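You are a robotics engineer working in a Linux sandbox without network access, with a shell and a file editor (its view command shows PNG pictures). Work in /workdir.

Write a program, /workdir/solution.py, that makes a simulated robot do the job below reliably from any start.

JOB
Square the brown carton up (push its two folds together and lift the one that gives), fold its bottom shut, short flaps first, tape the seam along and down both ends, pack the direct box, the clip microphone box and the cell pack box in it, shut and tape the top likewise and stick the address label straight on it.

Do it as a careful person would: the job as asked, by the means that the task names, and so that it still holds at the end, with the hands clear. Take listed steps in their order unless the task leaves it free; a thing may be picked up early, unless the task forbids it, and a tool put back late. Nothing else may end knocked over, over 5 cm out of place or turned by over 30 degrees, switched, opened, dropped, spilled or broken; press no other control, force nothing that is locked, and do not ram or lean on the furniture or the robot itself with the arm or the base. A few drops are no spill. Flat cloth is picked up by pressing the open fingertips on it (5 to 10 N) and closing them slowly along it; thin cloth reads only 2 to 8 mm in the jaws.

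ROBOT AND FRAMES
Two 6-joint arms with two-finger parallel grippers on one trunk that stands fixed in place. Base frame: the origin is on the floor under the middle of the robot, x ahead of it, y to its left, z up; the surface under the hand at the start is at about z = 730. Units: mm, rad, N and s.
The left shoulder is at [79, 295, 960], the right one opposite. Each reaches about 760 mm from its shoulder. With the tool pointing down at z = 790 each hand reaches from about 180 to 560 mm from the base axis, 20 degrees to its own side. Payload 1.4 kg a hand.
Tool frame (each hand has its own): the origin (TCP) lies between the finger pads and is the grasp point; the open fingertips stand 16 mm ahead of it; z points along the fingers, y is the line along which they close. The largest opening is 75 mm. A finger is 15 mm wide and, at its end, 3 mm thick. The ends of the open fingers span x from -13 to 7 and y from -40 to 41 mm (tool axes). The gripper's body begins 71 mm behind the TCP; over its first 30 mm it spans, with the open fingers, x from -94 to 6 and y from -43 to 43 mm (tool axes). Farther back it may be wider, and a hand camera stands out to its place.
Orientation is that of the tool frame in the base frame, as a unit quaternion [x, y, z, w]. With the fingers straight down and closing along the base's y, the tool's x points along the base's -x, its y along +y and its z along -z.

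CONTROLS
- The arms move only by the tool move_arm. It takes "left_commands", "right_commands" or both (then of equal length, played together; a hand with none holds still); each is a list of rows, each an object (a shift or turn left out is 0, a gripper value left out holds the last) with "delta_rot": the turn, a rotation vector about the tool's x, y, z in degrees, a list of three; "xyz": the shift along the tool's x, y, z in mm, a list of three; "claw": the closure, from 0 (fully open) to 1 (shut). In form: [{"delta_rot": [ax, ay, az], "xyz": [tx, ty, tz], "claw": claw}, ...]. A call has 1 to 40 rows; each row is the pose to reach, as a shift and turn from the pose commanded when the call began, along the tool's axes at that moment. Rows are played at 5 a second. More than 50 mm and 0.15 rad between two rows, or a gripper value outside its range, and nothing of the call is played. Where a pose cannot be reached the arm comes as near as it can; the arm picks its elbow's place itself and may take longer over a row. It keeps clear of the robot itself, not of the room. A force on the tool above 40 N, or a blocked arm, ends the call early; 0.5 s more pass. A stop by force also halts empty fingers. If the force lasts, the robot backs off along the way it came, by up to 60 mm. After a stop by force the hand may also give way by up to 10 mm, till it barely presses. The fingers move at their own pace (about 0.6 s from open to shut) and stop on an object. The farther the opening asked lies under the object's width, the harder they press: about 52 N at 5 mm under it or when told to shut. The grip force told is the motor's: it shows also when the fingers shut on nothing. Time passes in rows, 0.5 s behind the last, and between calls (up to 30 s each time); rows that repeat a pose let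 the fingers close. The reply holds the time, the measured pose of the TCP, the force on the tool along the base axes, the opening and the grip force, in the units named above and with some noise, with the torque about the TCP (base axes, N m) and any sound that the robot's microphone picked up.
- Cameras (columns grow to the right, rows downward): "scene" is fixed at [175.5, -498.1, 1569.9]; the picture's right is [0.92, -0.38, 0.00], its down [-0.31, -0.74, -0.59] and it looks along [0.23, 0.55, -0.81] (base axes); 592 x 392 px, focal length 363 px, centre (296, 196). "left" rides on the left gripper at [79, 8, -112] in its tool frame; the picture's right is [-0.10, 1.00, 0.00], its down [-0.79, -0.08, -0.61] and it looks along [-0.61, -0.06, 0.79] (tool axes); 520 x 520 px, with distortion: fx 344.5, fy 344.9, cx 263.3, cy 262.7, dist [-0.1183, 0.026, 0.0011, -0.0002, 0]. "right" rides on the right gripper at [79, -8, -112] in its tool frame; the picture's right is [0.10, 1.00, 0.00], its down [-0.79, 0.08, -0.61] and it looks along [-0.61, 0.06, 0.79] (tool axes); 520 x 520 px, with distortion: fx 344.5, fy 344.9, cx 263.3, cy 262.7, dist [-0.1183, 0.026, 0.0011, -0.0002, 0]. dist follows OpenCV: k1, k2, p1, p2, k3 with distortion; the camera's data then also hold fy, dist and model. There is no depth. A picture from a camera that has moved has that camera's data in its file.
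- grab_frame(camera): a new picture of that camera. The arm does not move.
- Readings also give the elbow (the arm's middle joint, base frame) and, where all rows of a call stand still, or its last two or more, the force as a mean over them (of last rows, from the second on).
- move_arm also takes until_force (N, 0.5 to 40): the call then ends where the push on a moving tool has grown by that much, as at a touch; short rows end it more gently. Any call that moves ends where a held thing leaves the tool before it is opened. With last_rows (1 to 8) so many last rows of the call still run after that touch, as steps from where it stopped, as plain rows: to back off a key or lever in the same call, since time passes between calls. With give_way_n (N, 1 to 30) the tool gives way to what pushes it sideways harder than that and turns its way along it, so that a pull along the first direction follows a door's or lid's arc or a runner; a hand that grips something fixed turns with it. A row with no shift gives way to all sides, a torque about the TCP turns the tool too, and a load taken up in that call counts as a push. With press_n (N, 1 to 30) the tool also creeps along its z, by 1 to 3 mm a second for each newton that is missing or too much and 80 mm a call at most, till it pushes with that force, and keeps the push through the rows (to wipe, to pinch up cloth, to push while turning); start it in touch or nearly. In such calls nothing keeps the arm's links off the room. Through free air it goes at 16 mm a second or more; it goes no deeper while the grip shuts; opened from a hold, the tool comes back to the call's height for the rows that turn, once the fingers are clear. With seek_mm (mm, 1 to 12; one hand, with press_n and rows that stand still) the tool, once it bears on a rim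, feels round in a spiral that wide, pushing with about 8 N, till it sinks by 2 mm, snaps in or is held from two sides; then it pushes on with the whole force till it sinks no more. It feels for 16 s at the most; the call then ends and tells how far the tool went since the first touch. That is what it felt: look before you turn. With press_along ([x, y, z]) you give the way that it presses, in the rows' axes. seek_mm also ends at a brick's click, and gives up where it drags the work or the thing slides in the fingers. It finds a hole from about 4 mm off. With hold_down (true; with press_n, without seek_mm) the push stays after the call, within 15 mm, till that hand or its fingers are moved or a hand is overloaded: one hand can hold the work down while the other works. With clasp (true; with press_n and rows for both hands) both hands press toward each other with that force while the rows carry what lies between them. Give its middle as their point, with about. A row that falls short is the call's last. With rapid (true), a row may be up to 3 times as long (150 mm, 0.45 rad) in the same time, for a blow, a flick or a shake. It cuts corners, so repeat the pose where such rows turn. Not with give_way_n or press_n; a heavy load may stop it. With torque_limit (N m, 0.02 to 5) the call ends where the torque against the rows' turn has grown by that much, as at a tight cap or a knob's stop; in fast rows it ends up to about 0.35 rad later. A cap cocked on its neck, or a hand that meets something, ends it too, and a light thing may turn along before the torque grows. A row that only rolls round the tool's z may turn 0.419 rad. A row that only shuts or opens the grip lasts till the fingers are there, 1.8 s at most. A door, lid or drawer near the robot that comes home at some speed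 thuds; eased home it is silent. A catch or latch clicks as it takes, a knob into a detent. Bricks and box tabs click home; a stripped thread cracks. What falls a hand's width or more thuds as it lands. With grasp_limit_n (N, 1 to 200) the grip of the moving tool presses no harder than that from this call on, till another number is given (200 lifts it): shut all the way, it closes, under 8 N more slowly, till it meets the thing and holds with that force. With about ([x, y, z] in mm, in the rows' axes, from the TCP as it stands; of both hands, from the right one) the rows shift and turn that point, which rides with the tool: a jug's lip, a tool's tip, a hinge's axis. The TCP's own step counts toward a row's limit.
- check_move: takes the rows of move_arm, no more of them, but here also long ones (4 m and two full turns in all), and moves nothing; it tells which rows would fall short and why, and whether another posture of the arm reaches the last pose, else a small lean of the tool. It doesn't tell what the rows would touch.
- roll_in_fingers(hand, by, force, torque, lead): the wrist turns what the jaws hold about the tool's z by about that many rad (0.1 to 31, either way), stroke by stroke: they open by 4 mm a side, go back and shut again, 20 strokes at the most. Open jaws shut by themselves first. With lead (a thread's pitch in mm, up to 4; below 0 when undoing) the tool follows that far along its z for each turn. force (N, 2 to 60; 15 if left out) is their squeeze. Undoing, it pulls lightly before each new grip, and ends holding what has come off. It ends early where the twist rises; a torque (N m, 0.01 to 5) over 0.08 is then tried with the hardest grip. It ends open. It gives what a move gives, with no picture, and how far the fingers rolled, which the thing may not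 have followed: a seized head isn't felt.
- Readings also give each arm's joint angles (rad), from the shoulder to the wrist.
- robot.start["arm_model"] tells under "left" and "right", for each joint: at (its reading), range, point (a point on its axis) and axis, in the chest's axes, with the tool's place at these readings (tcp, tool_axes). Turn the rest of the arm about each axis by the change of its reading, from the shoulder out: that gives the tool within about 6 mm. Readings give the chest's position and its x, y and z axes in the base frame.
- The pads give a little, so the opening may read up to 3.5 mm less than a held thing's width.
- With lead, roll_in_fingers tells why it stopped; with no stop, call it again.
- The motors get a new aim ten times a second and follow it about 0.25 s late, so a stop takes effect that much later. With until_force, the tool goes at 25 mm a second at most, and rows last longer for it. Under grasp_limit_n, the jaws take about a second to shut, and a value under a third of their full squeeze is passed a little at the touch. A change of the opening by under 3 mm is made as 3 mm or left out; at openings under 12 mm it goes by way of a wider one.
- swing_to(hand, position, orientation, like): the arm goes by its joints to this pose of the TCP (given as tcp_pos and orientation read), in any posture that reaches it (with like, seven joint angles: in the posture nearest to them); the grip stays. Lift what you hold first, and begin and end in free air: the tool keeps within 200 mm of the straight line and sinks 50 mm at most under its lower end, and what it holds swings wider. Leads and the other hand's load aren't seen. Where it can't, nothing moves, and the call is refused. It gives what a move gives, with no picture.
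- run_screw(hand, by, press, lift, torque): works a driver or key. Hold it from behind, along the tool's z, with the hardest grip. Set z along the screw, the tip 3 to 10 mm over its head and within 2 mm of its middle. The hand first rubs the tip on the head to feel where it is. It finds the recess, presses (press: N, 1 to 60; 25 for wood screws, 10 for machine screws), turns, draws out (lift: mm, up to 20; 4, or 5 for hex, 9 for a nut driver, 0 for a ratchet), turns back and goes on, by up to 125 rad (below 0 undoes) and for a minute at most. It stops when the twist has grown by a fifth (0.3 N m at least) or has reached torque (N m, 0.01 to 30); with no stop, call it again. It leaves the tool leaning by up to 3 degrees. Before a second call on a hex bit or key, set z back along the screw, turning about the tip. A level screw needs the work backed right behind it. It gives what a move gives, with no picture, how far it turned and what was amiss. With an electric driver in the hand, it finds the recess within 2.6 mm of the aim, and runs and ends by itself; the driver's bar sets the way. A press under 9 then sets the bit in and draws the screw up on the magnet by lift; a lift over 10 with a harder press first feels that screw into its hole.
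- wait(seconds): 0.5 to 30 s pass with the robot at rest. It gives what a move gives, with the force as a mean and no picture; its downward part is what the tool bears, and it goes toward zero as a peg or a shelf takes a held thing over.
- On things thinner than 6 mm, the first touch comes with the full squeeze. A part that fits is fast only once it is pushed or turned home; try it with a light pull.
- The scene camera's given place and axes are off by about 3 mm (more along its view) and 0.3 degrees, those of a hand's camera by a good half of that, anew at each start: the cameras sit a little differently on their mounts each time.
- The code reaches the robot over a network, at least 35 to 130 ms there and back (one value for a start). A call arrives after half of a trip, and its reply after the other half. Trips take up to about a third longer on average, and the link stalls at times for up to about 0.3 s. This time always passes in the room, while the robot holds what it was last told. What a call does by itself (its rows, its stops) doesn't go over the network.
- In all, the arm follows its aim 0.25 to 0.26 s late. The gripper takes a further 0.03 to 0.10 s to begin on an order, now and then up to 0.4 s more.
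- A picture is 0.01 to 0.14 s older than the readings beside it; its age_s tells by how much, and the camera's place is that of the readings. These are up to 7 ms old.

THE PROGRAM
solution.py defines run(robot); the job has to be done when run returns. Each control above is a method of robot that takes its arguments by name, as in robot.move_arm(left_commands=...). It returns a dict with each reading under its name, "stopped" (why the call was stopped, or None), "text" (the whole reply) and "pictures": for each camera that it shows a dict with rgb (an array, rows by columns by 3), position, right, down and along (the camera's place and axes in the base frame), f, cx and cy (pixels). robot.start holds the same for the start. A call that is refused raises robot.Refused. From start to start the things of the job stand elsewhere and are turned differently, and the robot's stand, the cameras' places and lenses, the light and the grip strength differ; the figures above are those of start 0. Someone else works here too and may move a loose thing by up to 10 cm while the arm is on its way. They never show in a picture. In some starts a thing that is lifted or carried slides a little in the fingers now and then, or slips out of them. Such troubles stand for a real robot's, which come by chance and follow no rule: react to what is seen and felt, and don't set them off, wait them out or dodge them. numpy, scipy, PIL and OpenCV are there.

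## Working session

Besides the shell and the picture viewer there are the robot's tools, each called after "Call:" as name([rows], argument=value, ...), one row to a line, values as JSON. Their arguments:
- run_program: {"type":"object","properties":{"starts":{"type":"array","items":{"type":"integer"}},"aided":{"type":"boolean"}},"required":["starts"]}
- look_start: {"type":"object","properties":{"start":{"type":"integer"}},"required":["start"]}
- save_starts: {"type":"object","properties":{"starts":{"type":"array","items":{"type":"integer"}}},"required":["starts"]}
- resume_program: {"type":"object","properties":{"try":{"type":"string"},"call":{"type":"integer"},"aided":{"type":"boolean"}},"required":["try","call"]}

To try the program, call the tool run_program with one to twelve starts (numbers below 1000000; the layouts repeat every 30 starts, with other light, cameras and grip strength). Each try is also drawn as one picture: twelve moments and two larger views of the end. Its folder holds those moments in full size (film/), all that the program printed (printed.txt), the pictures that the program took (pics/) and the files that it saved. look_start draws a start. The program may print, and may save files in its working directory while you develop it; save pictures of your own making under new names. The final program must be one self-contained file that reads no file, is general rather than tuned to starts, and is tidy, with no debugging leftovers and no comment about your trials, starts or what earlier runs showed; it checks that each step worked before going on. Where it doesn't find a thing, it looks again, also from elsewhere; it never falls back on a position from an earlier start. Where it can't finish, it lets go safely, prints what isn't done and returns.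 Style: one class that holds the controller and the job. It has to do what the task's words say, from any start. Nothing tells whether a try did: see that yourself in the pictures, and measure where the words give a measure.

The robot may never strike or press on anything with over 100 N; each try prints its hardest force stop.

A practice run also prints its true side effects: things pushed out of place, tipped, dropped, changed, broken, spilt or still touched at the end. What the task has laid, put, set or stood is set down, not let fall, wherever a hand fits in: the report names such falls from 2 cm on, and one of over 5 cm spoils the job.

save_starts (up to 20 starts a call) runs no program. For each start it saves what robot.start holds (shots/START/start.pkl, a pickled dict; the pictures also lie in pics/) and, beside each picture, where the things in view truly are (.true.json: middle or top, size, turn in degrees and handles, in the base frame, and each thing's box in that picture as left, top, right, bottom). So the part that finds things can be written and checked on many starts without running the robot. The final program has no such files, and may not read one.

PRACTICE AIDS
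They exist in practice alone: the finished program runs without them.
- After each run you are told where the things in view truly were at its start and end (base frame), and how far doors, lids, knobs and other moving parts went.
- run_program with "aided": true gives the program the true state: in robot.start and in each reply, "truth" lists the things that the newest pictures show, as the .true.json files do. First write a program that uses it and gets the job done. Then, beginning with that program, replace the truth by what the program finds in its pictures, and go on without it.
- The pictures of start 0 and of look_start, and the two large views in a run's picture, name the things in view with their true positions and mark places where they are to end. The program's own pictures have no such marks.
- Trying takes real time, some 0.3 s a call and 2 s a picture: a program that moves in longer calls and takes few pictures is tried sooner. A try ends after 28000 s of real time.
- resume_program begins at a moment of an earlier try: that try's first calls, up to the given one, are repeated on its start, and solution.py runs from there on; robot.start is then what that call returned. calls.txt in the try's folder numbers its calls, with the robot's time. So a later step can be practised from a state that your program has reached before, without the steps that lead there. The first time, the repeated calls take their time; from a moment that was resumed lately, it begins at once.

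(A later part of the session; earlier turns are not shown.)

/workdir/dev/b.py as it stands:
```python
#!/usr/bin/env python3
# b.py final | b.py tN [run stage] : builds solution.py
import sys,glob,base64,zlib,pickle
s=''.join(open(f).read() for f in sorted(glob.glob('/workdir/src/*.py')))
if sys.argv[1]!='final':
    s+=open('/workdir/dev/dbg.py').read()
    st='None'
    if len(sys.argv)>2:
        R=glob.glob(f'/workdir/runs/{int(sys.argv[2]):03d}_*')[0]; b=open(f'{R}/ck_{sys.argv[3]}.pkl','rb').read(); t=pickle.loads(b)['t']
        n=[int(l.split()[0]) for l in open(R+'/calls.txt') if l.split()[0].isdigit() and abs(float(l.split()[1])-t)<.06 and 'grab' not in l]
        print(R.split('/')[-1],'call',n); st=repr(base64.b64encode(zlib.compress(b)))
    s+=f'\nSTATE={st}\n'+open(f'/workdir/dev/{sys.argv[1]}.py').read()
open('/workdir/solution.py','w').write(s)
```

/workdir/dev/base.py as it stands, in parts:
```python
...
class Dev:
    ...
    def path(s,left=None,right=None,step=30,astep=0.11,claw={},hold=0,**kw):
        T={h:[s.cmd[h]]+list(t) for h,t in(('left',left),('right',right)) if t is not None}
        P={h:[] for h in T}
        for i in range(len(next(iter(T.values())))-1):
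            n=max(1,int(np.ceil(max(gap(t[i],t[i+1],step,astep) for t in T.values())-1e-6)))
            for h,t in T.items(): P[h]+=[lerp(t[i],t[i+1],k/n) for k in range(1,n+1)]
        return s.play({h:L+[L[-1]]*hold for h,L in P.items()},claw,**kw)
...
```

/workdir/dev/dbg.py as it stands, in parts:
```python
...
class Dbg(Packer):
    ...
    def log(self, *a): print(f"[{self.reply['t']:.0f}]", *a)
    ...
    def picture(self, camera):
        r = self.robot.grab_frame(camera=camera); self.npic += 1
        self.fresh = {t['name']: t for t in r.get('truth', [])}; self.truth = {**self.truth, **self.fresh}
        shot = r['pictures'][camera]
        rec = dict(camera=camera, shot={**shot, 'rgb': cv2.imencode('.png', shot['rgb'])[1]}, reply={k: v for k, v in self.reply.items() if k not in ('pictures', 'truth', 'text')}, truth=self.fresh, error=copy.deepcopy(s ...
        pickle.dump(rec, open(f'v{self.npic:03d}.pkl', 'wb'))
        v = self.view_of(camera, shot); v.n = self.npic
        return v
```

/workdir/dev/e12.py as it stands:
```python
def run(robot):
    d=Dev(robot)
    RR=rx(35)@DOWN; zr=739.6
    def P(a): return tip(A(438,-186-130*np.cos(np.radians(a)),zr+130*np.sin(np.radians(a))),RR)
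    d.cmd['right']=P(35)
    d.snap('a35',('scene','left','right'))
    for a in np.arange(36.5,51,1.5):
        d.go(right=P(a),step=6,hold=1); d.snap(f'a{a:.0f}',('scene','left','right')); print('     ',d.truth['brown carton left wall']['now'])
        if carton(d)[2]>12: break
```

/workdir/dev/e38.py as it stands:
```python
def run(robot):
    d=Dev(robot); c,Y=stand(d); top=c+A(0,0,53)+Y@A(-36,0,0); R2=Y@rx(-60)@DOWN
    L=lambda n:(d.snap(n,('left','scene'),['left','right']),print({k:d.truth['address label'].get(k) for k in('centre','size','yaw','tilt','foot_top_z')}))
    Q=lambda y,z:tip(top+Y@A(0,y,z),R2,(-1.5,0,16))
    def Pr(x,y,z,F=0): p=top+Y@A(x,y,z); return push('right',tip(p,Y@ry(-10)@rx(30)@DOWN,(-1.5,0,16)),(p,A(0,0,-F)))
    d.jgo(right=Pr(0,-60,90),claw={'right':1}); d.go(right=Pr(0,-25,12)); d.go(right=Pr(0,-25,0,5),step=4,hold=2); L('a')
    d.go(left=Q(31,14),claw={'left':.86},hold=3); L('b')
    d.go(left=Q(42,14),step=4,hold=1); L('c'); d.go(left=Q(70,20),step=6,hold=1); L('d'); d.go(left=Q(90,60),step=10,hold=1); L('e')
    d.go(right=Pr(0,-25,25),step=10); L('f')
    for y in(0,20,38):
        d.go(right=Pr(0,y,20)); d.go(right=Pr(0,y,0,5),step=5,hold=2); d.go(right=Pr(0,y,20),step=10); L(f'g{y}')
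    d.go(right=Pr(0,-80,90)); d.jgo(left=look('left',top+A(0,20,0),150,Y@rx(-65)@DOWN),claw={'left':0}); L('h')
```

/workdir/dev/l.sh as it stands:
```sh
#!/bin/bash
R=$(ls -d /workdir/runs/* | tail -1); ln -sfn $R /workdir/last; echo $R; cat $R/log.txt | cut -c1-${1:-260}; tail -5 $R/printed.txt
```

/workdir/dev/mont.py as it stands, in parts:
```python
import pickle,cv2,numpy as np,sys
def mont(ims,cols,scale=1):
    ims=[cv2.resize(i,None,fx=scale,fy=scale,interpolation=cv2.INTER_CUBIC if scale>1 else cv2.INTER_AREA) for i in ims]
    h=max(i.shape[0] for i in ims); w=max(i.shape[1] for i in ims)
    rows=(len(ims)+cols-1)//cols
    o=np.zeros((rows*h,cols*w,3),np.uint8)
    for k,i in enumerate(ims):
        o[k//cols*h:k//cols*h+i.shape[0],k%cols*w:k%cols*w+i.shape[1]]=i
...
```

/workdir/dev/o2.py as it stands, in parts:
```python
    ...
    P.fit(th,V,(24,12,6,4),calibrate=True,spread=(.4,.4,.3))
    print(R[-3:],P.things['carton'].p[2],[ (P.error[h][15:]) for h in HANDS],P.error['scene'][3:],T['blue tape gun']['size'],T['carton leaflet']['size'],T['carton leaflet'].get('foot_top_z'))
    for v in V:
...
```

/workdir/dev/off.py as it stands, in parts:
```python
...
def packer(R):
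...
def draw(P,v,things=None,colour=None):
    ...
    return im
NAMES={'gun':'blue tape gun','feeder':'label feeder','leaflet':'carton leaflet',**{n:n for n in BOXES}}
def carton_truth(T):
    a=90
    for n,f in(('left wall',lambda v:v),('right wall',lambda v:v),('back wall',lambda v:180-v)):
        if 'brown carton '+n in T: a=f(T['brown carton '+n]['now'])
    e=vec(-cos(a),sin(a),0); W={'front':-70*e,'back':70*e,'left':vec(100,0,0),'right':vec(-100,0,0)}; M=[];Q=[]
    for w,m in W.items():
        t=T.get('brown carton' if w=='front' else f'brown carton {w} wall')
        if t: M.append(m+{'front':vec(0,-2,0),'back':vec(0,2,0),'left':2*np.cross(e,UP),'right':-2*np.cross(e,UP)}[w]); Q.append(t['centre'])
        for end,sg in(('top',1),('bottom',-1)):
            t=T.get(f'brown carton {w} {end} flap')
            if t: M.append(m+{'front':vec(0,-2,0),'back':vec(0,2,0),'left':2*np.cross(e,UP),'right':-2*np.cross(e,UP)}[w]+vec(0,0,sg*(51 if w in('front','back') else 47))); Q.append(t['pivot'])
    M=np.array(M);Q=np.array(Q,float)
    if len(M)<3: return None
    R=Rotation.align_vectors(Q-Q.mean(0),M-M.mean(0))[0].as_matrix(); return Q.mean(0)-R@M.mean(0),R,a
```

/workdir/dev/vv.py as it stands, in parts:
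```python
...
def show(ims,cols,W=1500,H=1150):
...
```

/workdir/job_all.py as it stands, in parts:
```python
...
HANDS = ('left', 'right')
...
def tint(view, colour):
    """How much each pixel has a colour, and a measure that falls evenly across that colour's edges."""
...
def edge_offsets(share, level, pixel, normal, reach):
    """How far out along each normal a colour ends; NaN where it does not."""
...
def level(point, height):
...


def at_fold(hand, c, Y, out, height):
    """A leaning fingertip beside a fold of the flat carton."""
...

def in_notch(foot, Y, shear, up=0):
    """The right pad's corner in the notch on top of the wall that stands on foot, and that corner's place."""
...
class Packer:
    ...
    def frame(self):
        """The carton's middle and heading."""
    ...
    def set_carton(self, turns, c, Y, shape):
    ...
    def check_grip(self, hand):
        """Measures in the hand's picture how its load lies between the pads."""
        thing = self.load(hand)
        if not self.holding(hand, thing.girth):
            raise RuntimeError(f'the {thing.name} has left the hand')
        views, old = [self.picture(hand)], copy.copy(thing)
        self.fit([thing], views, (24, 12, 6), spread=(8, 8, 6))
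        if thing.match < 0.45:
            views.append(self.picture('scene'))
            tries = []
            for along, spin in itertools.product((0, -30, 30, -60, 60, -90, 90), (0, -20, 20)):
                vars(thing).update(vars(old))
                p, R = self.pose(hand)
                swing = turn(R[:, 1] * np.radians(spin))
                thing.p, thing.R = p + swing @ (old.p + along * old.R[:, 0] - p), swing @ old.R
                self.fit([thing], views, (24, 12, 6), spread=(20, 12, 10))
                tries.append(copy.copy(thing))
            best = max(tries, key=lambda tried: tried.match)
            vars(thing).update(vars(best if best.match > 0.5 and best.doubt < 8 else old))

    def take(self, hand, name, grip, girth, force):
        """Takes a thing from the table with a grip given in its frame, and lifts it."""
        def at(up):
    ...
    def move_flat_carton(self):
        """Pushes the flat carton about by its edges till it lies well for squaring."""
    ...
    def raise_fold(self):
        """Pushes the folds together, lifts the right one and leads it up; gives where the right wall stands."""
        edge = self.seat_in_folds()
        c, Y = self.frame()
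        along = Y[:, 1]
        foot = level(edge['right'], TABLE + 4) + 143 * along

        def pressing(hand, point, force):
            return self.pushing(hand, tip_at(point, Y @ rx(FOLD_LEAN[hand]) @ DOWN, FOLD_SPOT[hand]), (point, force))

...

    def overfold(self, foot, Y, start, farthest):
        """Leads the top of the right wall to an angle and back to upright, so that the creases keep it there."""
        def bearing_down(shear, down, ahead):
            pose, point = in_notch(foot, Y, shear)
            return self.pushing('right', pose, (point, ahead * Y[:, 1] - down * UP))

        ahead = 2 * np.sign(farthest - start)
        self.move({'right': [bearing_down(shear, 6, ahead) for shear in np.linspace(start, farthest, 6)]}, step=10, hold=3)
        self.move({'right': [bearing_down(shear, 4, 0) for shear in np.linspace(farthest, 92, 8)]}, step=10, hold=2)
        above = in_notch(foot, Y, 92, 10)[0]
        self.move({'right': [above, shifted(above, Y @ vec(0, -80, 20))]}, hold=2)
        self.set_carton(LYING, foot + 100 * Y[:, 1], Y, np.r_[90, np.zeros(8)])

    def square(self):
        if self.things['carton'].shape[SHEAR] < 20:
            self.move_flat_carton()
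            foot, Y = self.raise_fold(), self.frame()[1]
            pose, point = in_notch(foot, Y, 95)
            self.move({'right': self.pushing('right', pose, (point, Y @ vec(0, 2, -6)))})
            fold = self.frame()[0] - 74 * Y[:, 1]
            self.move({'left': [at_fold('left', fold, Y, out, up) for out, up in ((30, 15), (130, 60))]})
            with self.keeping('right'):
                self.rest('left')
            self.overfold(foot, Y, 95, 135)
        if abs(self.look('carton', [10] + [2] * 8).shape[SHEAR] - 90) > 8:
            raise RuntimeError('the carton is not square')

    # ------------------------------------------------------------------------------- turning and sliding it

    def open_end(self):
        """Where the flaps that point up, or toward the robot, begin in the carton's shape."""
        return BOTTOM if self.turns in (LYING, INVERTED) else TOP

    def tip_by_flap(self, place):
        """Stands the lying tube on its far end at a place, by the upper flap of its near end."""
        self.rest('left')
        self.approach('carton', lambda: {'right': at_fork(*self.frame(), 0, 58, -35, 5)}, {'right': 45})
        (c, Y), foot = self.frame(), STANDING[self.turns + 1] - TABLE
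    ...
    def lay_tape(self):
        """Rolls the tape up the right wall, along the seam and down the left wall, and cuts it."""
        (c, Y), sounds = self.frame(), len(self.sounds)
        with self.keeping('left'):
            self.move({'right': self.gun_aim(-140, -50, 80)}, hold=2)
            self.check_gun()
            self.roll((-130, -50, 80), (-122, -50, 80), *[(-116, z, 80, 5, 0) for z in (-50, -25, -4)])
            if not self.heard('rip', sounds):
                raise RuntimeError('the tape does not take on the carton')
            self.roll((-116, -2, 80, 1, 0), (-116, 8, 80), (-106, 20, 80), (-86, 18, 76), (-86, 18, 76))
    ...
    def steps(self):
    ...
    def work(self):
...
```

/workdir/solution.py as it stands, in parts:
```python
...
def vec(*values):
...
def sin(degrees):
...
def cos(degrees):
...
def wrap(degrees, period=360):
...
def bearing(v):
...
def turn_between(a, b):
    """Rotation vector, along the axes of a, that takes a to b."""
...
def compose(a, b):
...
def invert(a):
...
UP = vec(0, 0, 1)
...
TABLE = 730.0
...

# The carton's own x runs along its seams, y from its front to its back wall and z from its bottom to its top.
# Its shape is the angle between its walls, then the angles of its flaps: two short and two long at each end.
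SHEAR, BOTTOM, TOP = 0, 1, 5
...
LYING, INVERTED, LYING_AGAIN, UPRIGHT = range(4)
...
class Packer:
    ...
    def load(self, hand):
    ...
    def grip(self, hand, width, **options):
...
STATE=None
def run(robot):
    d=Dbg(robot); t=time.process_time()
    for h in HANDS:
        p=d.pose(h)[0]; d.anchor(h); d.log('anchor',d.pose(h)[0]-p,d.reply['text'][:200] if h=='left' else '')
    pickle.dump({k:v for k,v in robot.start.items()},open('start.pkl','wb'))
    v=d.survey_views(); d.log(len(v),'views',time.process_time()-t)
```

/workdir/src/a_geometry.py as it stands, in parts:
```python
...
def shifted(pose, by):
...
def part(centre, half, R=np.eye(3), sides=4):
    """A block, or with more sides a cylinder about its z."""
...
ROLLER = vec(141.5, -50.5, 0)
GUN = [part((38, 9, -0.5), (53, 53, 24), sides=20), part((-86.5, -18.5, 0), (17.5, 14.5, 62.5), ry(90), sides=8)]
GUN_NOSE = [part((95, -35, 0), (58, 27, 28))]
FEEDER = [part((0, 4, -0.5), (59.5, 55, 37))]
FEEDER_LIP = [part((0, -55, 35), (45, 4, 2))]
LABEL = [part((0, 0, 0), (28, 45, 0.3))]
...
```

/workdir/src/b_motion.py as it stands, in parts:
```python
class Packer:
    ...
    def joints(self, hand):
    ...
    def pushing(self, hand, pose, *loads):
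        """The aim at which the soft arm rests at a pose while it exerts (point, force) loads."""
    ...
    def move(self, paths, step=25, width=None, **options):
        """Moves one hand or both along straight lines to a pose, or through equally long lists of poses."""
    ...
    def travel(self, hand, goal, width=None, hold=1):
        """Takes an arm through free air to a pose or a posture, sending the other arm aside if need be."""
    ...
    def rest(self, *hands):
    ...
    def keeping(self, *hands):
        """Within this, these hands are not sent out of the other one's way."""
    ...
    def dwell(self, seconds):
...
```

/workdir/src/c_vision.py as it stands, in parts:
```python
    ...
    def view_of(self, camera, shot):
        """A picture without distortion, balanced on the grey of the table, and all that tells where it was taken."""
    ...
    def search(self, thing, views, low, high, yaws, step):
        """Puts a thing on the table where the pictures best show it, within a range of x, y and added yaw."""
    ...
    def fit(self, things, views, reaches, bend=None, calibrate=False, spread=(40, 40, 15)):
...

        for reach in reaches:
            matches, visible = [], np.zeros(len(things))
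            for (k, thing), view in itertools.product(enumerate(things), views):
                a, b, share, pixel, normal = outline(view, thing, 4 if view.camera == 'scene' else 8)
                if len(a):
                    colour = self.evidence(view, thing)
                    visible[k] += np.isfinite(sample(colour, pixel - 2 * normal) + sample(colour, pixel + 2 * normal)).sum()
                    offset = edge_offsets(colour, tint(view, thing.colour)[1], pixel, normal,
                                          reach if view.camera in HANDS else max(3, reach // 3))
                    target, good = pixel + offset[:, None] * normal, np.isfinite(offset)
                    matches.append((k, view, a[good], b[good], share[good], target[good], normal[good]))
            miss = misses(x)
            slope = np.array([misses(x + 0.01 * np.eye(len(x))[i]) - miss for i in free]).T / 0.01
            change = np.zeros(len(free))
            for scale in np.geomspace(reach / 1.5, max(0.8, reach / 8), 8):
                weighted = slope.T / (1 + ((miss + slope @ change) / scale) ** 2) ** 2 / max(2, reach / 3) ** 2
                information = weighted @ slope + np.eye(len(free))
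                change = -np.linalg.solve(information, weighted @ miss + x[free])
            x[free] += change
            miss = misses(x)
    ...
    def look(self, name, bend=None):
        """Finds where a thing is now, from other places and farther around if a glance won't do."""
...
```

```bash
cd /workdir; cat >> dev/dbg.py <<'E'
    def carton_truth(self, T):
        a = 90
        for n, f in (('left wall', lambda v: v), ('right wall', lambda v: v), ('back wall', lambda v: 180 - v)):
            if 'brown carton ' + n in T: a = f(T['brown carton ' + n]['now'])
        e = vec(-cos(a), sin(a), 0); O = {'front': vec(0, -2, 0), 'back': vec(0, 2, 0), 'left': 2 * np.cross(e, UP), 'right': -2 * np.cross(e, UP)}
        M = []; Q = []; s = f'a{a:.0f}'
        for w, m in {'left': vec(100, 0, 0), 'right': vec(-100, 0, 0), 'front': -70 * e, 'back': 70 * e}.items():
            t = T.get('brown carton' if w == 'front' else f'brown carton {w} wall')
            if t: M.append(m + O[w]); Q.append(t['centre'])
            for end, sg in (('top', 1), ('bottom', -1)):
                t = T.get(f'brown carton {w} {end} flap')
                if t: M.append(m + O[w] + vec(0, 0, sg * (51 if w in ('front', 'back') else 47))); Q.append(t['pivot'])
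        for end in ('bottom', 'top'): s += ' ' + end[0] + '/'.join(f"{T[k]['now']:.0f}" if k in T else '?' for k in [f'brown carton {w} {end} flap' for w in ('left', 'right', 'front', 'back')])
        M = np.array(M); Q = np.array(Q, float)
        if len(M) < 3: return None, None, s
        R = Rotation.align_vectors(Q - Q.mean(0), M - M.mean(0))[0].as_matrix(); return Q.mean(0) - R @ M.mean(0), R, s
    def versus(self, thing):
        T = self.seen; o = f'{fmt(thing.p)}'
        if thing.name == 'carton':
            p, R, s = self.carton_truth(T); o += f" y{bearing(thing.R[:, 0]) - 90:.0f} s{thing.shape[0]:.0f}"
            if p is not None: o += f" e{fmt(thing.p - p)}{fmt(np.degrees(turn_between(np.eye(3), thing.R @ R.T)))} {s}"
        elif NAMES.get(thing.name, thing.name) in T:
            t = T[NAMES.get(thing.name, thing.name)]; o += f" e{fmt(thing.p - t['centre'])}"
            if not thing.holder: o += f" {wrap(bearing(thing.R[:, 0]) - t['yaw'], 180):.0f} tilt{t.get('tilt')}"
        return o
    def place(self, thing, views, *a, **k):
        old = thing.p; r = super().place(thing, views, *a, **k)
        if VERBOSE or not r or thing.name == 'carton' or np.linalg.norm(thing.p - old) > 5:
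            self.log(' see', thing.name[:6], ','.join(f'{v.camera[0]}{v.n}' for v in views), 'ok' if r else 'NO', f'm{thing.match:.2f} d{thing.doubt:.1f}', self.versus(thing))
        return r
    def check_grip(self, hand):
        t = self.load(hand); old = t.grip; super().check_grip(hand)
        p, R = compose(t.grip, invert(old)); self.log(' grip', t.name[:6], f'v{self.npic} m{t.match:.2f} d{t.doubt:.1f} by{fmt(t.grip[0] - old[0])} {np.degrees(np.linalg.norm(turn_between(np.eye(3), R))):.0f}deg', self.versus(t))
    def lagging(self, *a):
        r = super().lagging(*a); self.log(f' lag {r:.1f}'); return r
    def checkpoint(self, name):
        s = {k: v for k, v in vars(self).items() if k not in ('robot', 'reply', 'truth', 'fresh', 'seen')}
        pickle.dump(dict(t=self.reply['t'], state=s), open(f'ck_{name}.pkl', 'wb'))
    def attempt(self, name, step):
        names = [n for n, _ in self.steps()]
        if name in names:
            k = names.index(name)
            if k < self.first: return True
            if k >= LAST: raise SystemExit
            self.first = k; self.checkpoint(k); self.log('==', k, name, f'cpu{time.process_time():.0f}')
        def run():
            try: step()
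            except RuntimeError as e:
                self.log('TROUBLE', e, [f.name for f in traceback.extract_tb(e.__traceback__)[1:]]); self.troubles += 1
                self.picture('scene')
                if self.troubles > TROUBLES: raise SystemExit
                raise
        return super().attempt(name, run)
    first = 0; troubles = 0; seen = {}
NAMES = {'gun': 'blue tape gun', 'feeder': 'label feeder', 'label': 'address label'}
VERBOSE = False; LAST = 99; TROUBLES = 0
def fmt(v): return '(' + ' '.join(f'{x:.0f}'.replace('-0', '0') if abs(x) < .5 else f'{x:.0f}' for x in v) + ')'
def traced(name):
    def f(self, *a, **k):
        self.log(name, *[x if isinstance(x, str) else fmt(x[0]) for x in a if isinstance(x, str) or (isinstance(x, tuple) and len(x) == 2 and name != 'take')])
        return getattr(Packer, name)(self, *a, **k)
    setattr(Dbg, name, f)
for n in 'take set_down raise_fold tip_by_flap tip_by_clasp slide fold_short_flaps fold_long_flaps bend_flaps_out lay_tape recover views_around'.split(): traced(n)
def main(robot):
    d = Dbg(robot)
    if STATE: vars(d).update(pickle.loads(zlib.decompress(base64.b64decode(STATE)))['state']); d.troubles = 0
    else: pickle.dump(dict(robot.start), open('start.pkl', 'wb'))
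    return d
E
python3 - <<'E'
s=open('/workdir/dev/dbg.py').read()
s=s.replace("""self.truth = {**self.truth, **self.fresh}
""","""self.truth = {**self.truth, **self.fresh}
        self.seen = {**(self.seen if getattr(self, 'seen_t', 0) == self.reply['t'] else {}), **self.fresh}; self.seen_t = self.reply['t']
""")
open('/workdir/dev/dbg.py','w').write(s)
E
cat > dev/t2.py <<'E'
def run(robot):
    d = main(robot)
    try: d.work()
    except SystemExit: pass
    d.log('end', f'cpu{time.process_time():.0f}', {k: fmt(np.r_[v[0][:2], bearing(v[1][:, 0])]) for k, v in d.stations.items()})
    t = d.truth.get('address label'); print(t and {k: t.get(k) for k in ('centre', 'yaw', 'tilt', 'foot_top_z')})
E
python3 dev/b.py t2; python3 -m pyflakes solution.py 2>&1 | head; python3 -c "import ast;ast.parse(open('solution.py').read())"
```

```text
python3.13: No module named pyflakes
```

Call:
run_program(starts=[46], aided=true)

```text
start 46: the program ran to its end; ended at 290 s after 164 calls; force stops 0; side effects: none; picture: runs/069_start46/film.png
truly, at the start (base frame, mm): brown carton middle [438.0, -86.0, 732.0], turned -90.0 degrees; direct box middle [439.0, 210.0, 748.0], turned 133.0 degrees; brown carton inside top [393.0, -86.0, 803.0], turned -90.0 degrees; clip microphone box middle [405.0, 83.0, 746.0], turned -1.0 degrees; cell pack box middle [526.0, 56.0, 745.0], turned -176.0 degrees; address label middle [621.0, 104.0, 805.0], turned -90.0 degrees; brown carton back bottom flap middle [352.0, -226.0, 741.0], turned to 0.0 degrees (shut 90.0, open 0.0); brown carton front bottom flap middle [352.0, -86.0, 732.0], turned to 0.0 degrees (shut 90.0, open 0.0); brown carton back wall middle [438.0, -226.0, 741.0], turned to 178.0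 degrees (shut 90.0, open 0.0); brown carton left bottom flap middle [356.0, -56.0, 738.0], turned to 0.0 degrees (shut 90.0, open 0.0); brown carton left wall middle [438.0, -56.0, 738.0], turned to 2.0 degrees (shut 90.0, open 0.0); brown carton back top flap middle [524.0, -226.0, 741.0], turned to 0.0 degrees (shut 90.0, open 0.0); brown carton front top flap middle [524.0, -86.0, 732.0], turned to 0.0 degrees (shut 90.0, open 0.0); brown carton left top flap middle [520.0, -56.0, 738.0], turned to 0.0 degrees (shut 90.0, open 0.0); blue tape gun middle [462.0, -472.0, 759.0], turned 10.0 degrees; label feeder middle [659.0, 104.0, 767.0], turned -90.0 degrees
truly, at the end (base frame, mm): brown carton middle [438.0, -86.0, 732.0], turned -90.0 degrees; direct box middle [327.0, 381.0, 748.0], turned -179.0 degrees; brown carton inside top [394.0, -86.0, 803.0], turned -90.0 degrees; clip microphone box middle [477.0, 381.0, 746.0], turned 0.0 degrees; cell pack box middle [415.0, 290.0, 745.0], turned 0.0 degrees; address label middle [552.0, 121.0, 730.0], turned -101.0 degrees; brown carton right wall middle [438.0, -197.0, 803.0], turned to 82.0 degrees (shut 90.0, open 0.0); brown carton back wall middle [438.0, -105.0, 874.0], turned to 98.0 degrees (shut 90.0, open 0.0); brown carton right bottom flap middle [355.0, -197.0, 803.0], turned to -0.0 degrees (shut 90.0, open 0.0); brown carton right top flap middle [520.0, -197.0, 803.0], turned to -0.0 degrees (shut 90.0, open 0.0); brown carton back bottom flap middle [352.0, -105.0, 874.0], turned to 0.0 degrees (shut 90.0, open 0.0); brown carton back top flap middle [524.0, -105.0, 874.0], turned to 0.0 degrees (shut 90.0, open 0.0); brown carton front bottom flap middle [352.0, -86.0, 732.0], turned to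 0.0 degrees (shut 90.0, open 0.0); brown carton front top flap middle [524.0, -86.0, 732.0], turned to 0.0 degrees (shut 90.0, open 0.0); brown carton left wall middle [438.0, 6.0, 803.0], turned to 82.0 degrees (shut 90.0, open 0.0); brown carton left bottom flap middle [356.0, 7.0, 803.0], turned to 0.0 degrees (shut 90.0, open 0.0)
truly, parts that move: brown carton back bottom flap turns from 90 (shut) to 0 (open) degrees: 0 at the start, 0 to 0 on the way, 0 at the end; brown carton front bottom flap turns from 90 (shut) to 0 (open) degrees: 0 at the start, 0 to 0 on the way, 0 at the end; brown carton back wall turns from 90 (shut) to 0 (open) degrees: 178 at the start, 45 to 178 on the way, 98 at the end; brown carton left bottom flap turns from 90 (shut) to 0 (open) degrees: 0 at the start, 0 to 0 on the way, 0 at the end; brown carton left wall turns from 90 (shut) to 0 (open) degrees: 2 at the start, 2 to 135 on the way, 82 at the end; brown carton back top flap turns from 90 (shut) to 0 (open) degrees: 0 at the start, 0 to 0 on the way, 0 at the end; brown carton front top flap turns from 90 (shut) to 0 (open) degrees: 0 at the start, 0 to 0 on the way, 0 at the end; brown carton left top flap turns from 90 (shut) to 0 (open) degrees: 0 at the start, 0 to 1.1 on the way, 1.1 at the end
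```

```bash
cd /workdir; dev/l.sh
```

```text
/workdir/runs/069_start46
[0] == 0 find the things cpu0
[104] == 1 make room cpu15
[104] take right gun
[131]  grip gun v24 m0.46 d5.4 by(0 0 3) 2deg (449 -473 815) e(-13 1 -1)
[131] set_down right (450 -530 759)
[133]  grip gun v25 m0.47 d5.6 by(-1 0 -5) 1deg (454 -531 816) e(-11 -2 3)
[143] take left direct box
[156]  grip direct v30 m0.92 d1.0 by(-1 0 -2) 4deg (433 210 807) e(-7 -1 2)
[156] set_down left (320 380 748)
[159]  grip direct v31 m0.81 d0.9 by(0 0 1) 1deg (319 382 795) e(-5 0 2)
[165] take left clip microphone box
[178]  grip clip m v36 m0.88 d0.9 by(-1 0 2) 0deg (397 83 803) e(-8 -1 -2)
[178] set_down left (470 380 746)
[180]  grip clip m v37 m0.92 d0.9 by(1 0 2) 1deg (471 382 796) e(-5 -1 -3)
[187] take left cell pack box
[201]  grip cell p v42 m0.91 d1.9 by(-3 0 2) 1deg (518 54 797) e(-7 -3 -2)
[201] set_down left (410 290 744)
[209]  grip cell p v43 m0.94 d1.6 by(2 0 -1) 0deg (410 290 795) e(-6 -1 2)
[215] == 2 square the carton cpu24
[215] raise_fold
[224]  see carton s46,l47,r48 ok m0.84 d0.7 (428 -155 736) y-1 s2 e(-10 1 0)(0 0 -1) a2 b0/-0/0/0 t0/-0/0/0
[289]  see carton s49,r50 ok m0.89 d1.0 (429 -95 803) y-1 s80 e(-9 1 0)(0 0 -1) a82 b0/-0/0/0 t?/-0/0/0
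[289] TROUBLE the carton is not square ['square']
[289] end cpu24 {'tape': '(440 -86 3)', 'pack': '(420 39 0)', 'square': '(429 -157 0)'}
{'centre': [552.0, 121.0, 730.0], 'yaw': -101.0, 'tilt': 180, 'foot_top_z': [730.0, 731.0]}
```

```bash
cd /workdir; python3 dev/vv.py '069*' 3 33 38 39 40 41 44
```

```text
(no output)
```

View /workdir/view/a.png

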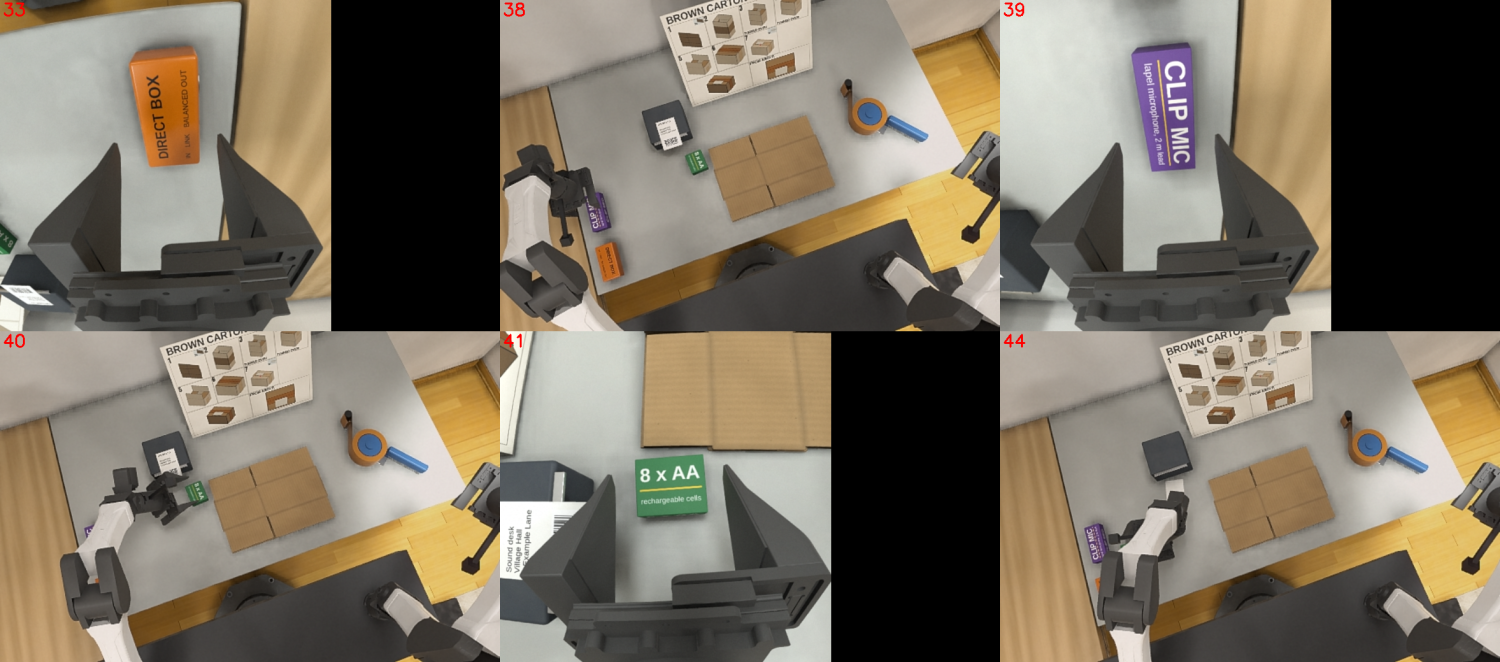

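```bash
cd /workdir; cat > dev/vd.py <<'E'
#!/usr/bin/env python3
# vd.py RUN cols n.. : saved views with the outlines believed AFTER that picture (next picture's record)
import sys; sys.path.insert(0,'/workdir/dev')
from off import *
import os
def rundir(a): return sorted(glob.glob(f'/workdir/runs/{a}*'))[0] if '_' not in a else sorted(glob.glob(f'/workdir/runs/*{a}'))[-1]
def startdir(R): return sorted(d for d in glob.glob('/workdir/runs/*_'+R.split('_')[-1]) if os.path.exists(d+'/start.pkl'))[-1]
def restore(R,n):
    P=packer(startdir(R)); r=load(R,n); P.error=r['error']; P.things=r['things']; P.reply=r['reply']; P.aim={h:P.joints(h) for h in HANDS}
    v=P.view_of(r['camera'],r['shot']); v.n=n; v.rec=r; return P,v
if __name__=='__main__':
    R=rundir(sys.argv[1]); ims=[]
    for a in sys.argv[3:]:
        n,_,col=a.partition(':'); P,v=restore(R,int(n)); ims.append((f"{n} {v.rec['where'][-2]}",draw(P,v,colour=col or None)))
    show(ims,int(sys.argv[2]))
E
python3 dev/vd.py 069 4 23 24 24:gun 25
```

```text
(no output)
```

View /workdir/view/a.png

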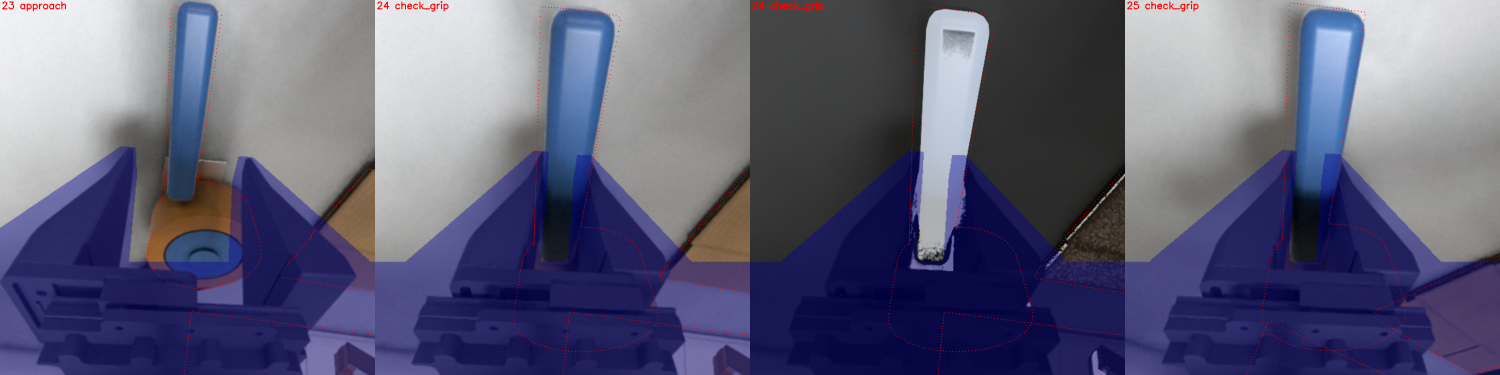

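```bash
cd /workdir; cat > dev/ed.py <<'E'
import glob
def sub(a,b,n=1):
    hits=[(f,open(f).read()) for f in sorted(glob.glob('/workdir/src/*.py'))]
    total=sum(s.count(a) for _,s in hits); assert total==n,(a[:70],total)
    for f,s in hits:
        if a in s: open(f,'w').write(s.replace(a,b))
def method(name,new):
    """replace a whole method (or top-level function)"""
    import re
    for f in sorted(glob.glob('/workdir/src/*.py')):
        s=open(f).read(); m=re.search(r'^( *)def '+name+r'\(.*\n(?:(?:\1 +.*|)\n)*',s,re.M)
        if m:
            old=m.group(0); tail=old[len(old.rstrip('\n')):]
            open(f,'w').write(s[:m.start()]+(new.strip('\n')+tail if new else '')+s[m.end():]); return
    raise KeyError(name)
E
cd dev; python3 - <<'E'
from ed import *
sub("(17.5, 14.5, 62.5)","(17.5, 13, 62.5)")
sub("FEEDER_LIP = [part((0, -55, 35), (45, 4, 2))]","FEEDER_LIP = [part((0, -55, 35), (45, 4, 2)), part((0, -70, 30), (31, 16, 12))]")
sub("""                    offset = edge_offsets(colour, tint(view, thing.colour)[1], pixel, normal,
                                          reach if view.camera in HANDS else max(3, reach // 3))
                    target, good = pixel + offset[:, None] * normal, np.isfinite(offset)
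                    matches.append((k, view, a[good], b[good], share[good], target[good], normal[good]))
""","""                    zoom = np.clip(view.f[0] / np.linalg.norm(thing.p - view.p), 1, 2.5)
                    offset = edge_offsets(colour, tint(view, thing.colour)[1], pixel, normal,
                                          int(reach * zoom) if view.camera in HANDS else max(3, reach // 3))
                    target, good = pixel + offset[:, None] * normal, np.isfinite(offset)
                    matches.append((k, view, a[good], b[good], share[good], target[good], normal[good] / zoom))
""")
sub("self.fit([thing], views, (24, 12, 6), spread=(8, 8, 6))","self.fit([thing], views, (12, 6, 4), spread=(8, 8, 6))")
sub("self.fit([thing], views, (24, 12, 6), spread=(20, 12, 10))","self.fit([thing], views, (18, 9, 4), spread=(20, 12, 10))")
sub("""            vars(thing).update(vars(best if best.match > 0.5 and best.doubt < 8 else old))
""","""            vars(thing).update(vars(best if best.match > 0.5 and best.doubt < 8 else old))
        if np.linalg.norm(thing.p - old.p) + 50 * np.linalg.norm(turn_between(thing.R, old.R)) < 1.5 * thing.doubt:
            thing.p, thing.R, thing.grip = old.p, old.R, old.grip
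""")
method('overfold','''
    def overfold(self, foot, Y, start, farthest, seconds):
        """Leads the top of the right wall to an angle, holds it there and leads it back to upright."""
        def bearing_down(shear, down, ahead):
            pose, point = in_notch(foot, Y, shear)
            return self.pushing('right', pose, (point, ahead * Y[:, 1] - down * UP))

        ahead = 2 * np.sign(farthest - start)
        self.move({'right': [bearing_down(a, 6, ahead) for a in np.linspace(start, farthest, 6)]}, step=10)
        self.dwell(seconds)
        self.move({'right': [bearing_down(a, 4, 0) for a in np.linspace(farthest, 89, 8)]}, step=10, hold=2)
        above = in_notch(foot, Y, 89, 10)[0]
        self.move({'right': [above, shifted(above, Y @ vec(0, -80, 20))]}, hold=2)
        self.set_carton(LYING, foot + 100 * Y[:, 1], Y, np.r_[90, np.zeros(8)])
''')
method('square','''
    def square(self):
        """Opens the flat carton into a tube, and works its creases till they keep it square."""
        if self.things['carton'].shape[SHEAR] < 20:
            self.move_flat_carton()
            foot, Y = self.raise_fold(), self.frame()[1]
            pose, point = in_notch(foot, Y, 95)
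            self.move({'right': self.pushing('right', pose, (point, Y @ vec(0, 2, -6)))})
            self.move({'left': [at_fold('left', foot + 26 * Y[:, 1], Y, out, up) for out, up in ((30, 15), (130, 60))]})
            with self.keeping('right'):
                self.rest('left')
            self.overfold(foot, Y, 95, 135, 12)
        for seconds, tolerance in ((25, 4.5), (30, 6), (None, 9)):
            shear = self.look('carton', [10] + [2] * 8).shape[SHEAR]
            if abs(shear - 90) < tolerance:
                return
            if seconds:
                c, Y = self.frame()
                foot = level(c, TABLE + 4) - (100 - 70 * cos(shear)) * Y[:, 1]
                self.travel('right', in_notch(foot, Y, shear + 1, 35)[0], FOLD_WIDTH['right'])
                self.move({'right': in_notch(foot, Y, shear + 1, 5)[0]}, step=10)
                self.overfold(foot, Y, shear + 1, *((135, seconds) if shear < 90 else (140 - shear, 2)))
        raise RuntimeError('the carton is not square')
''')
E
cd ..; python3 dev/b.py t2
```

```text
(no output)
```

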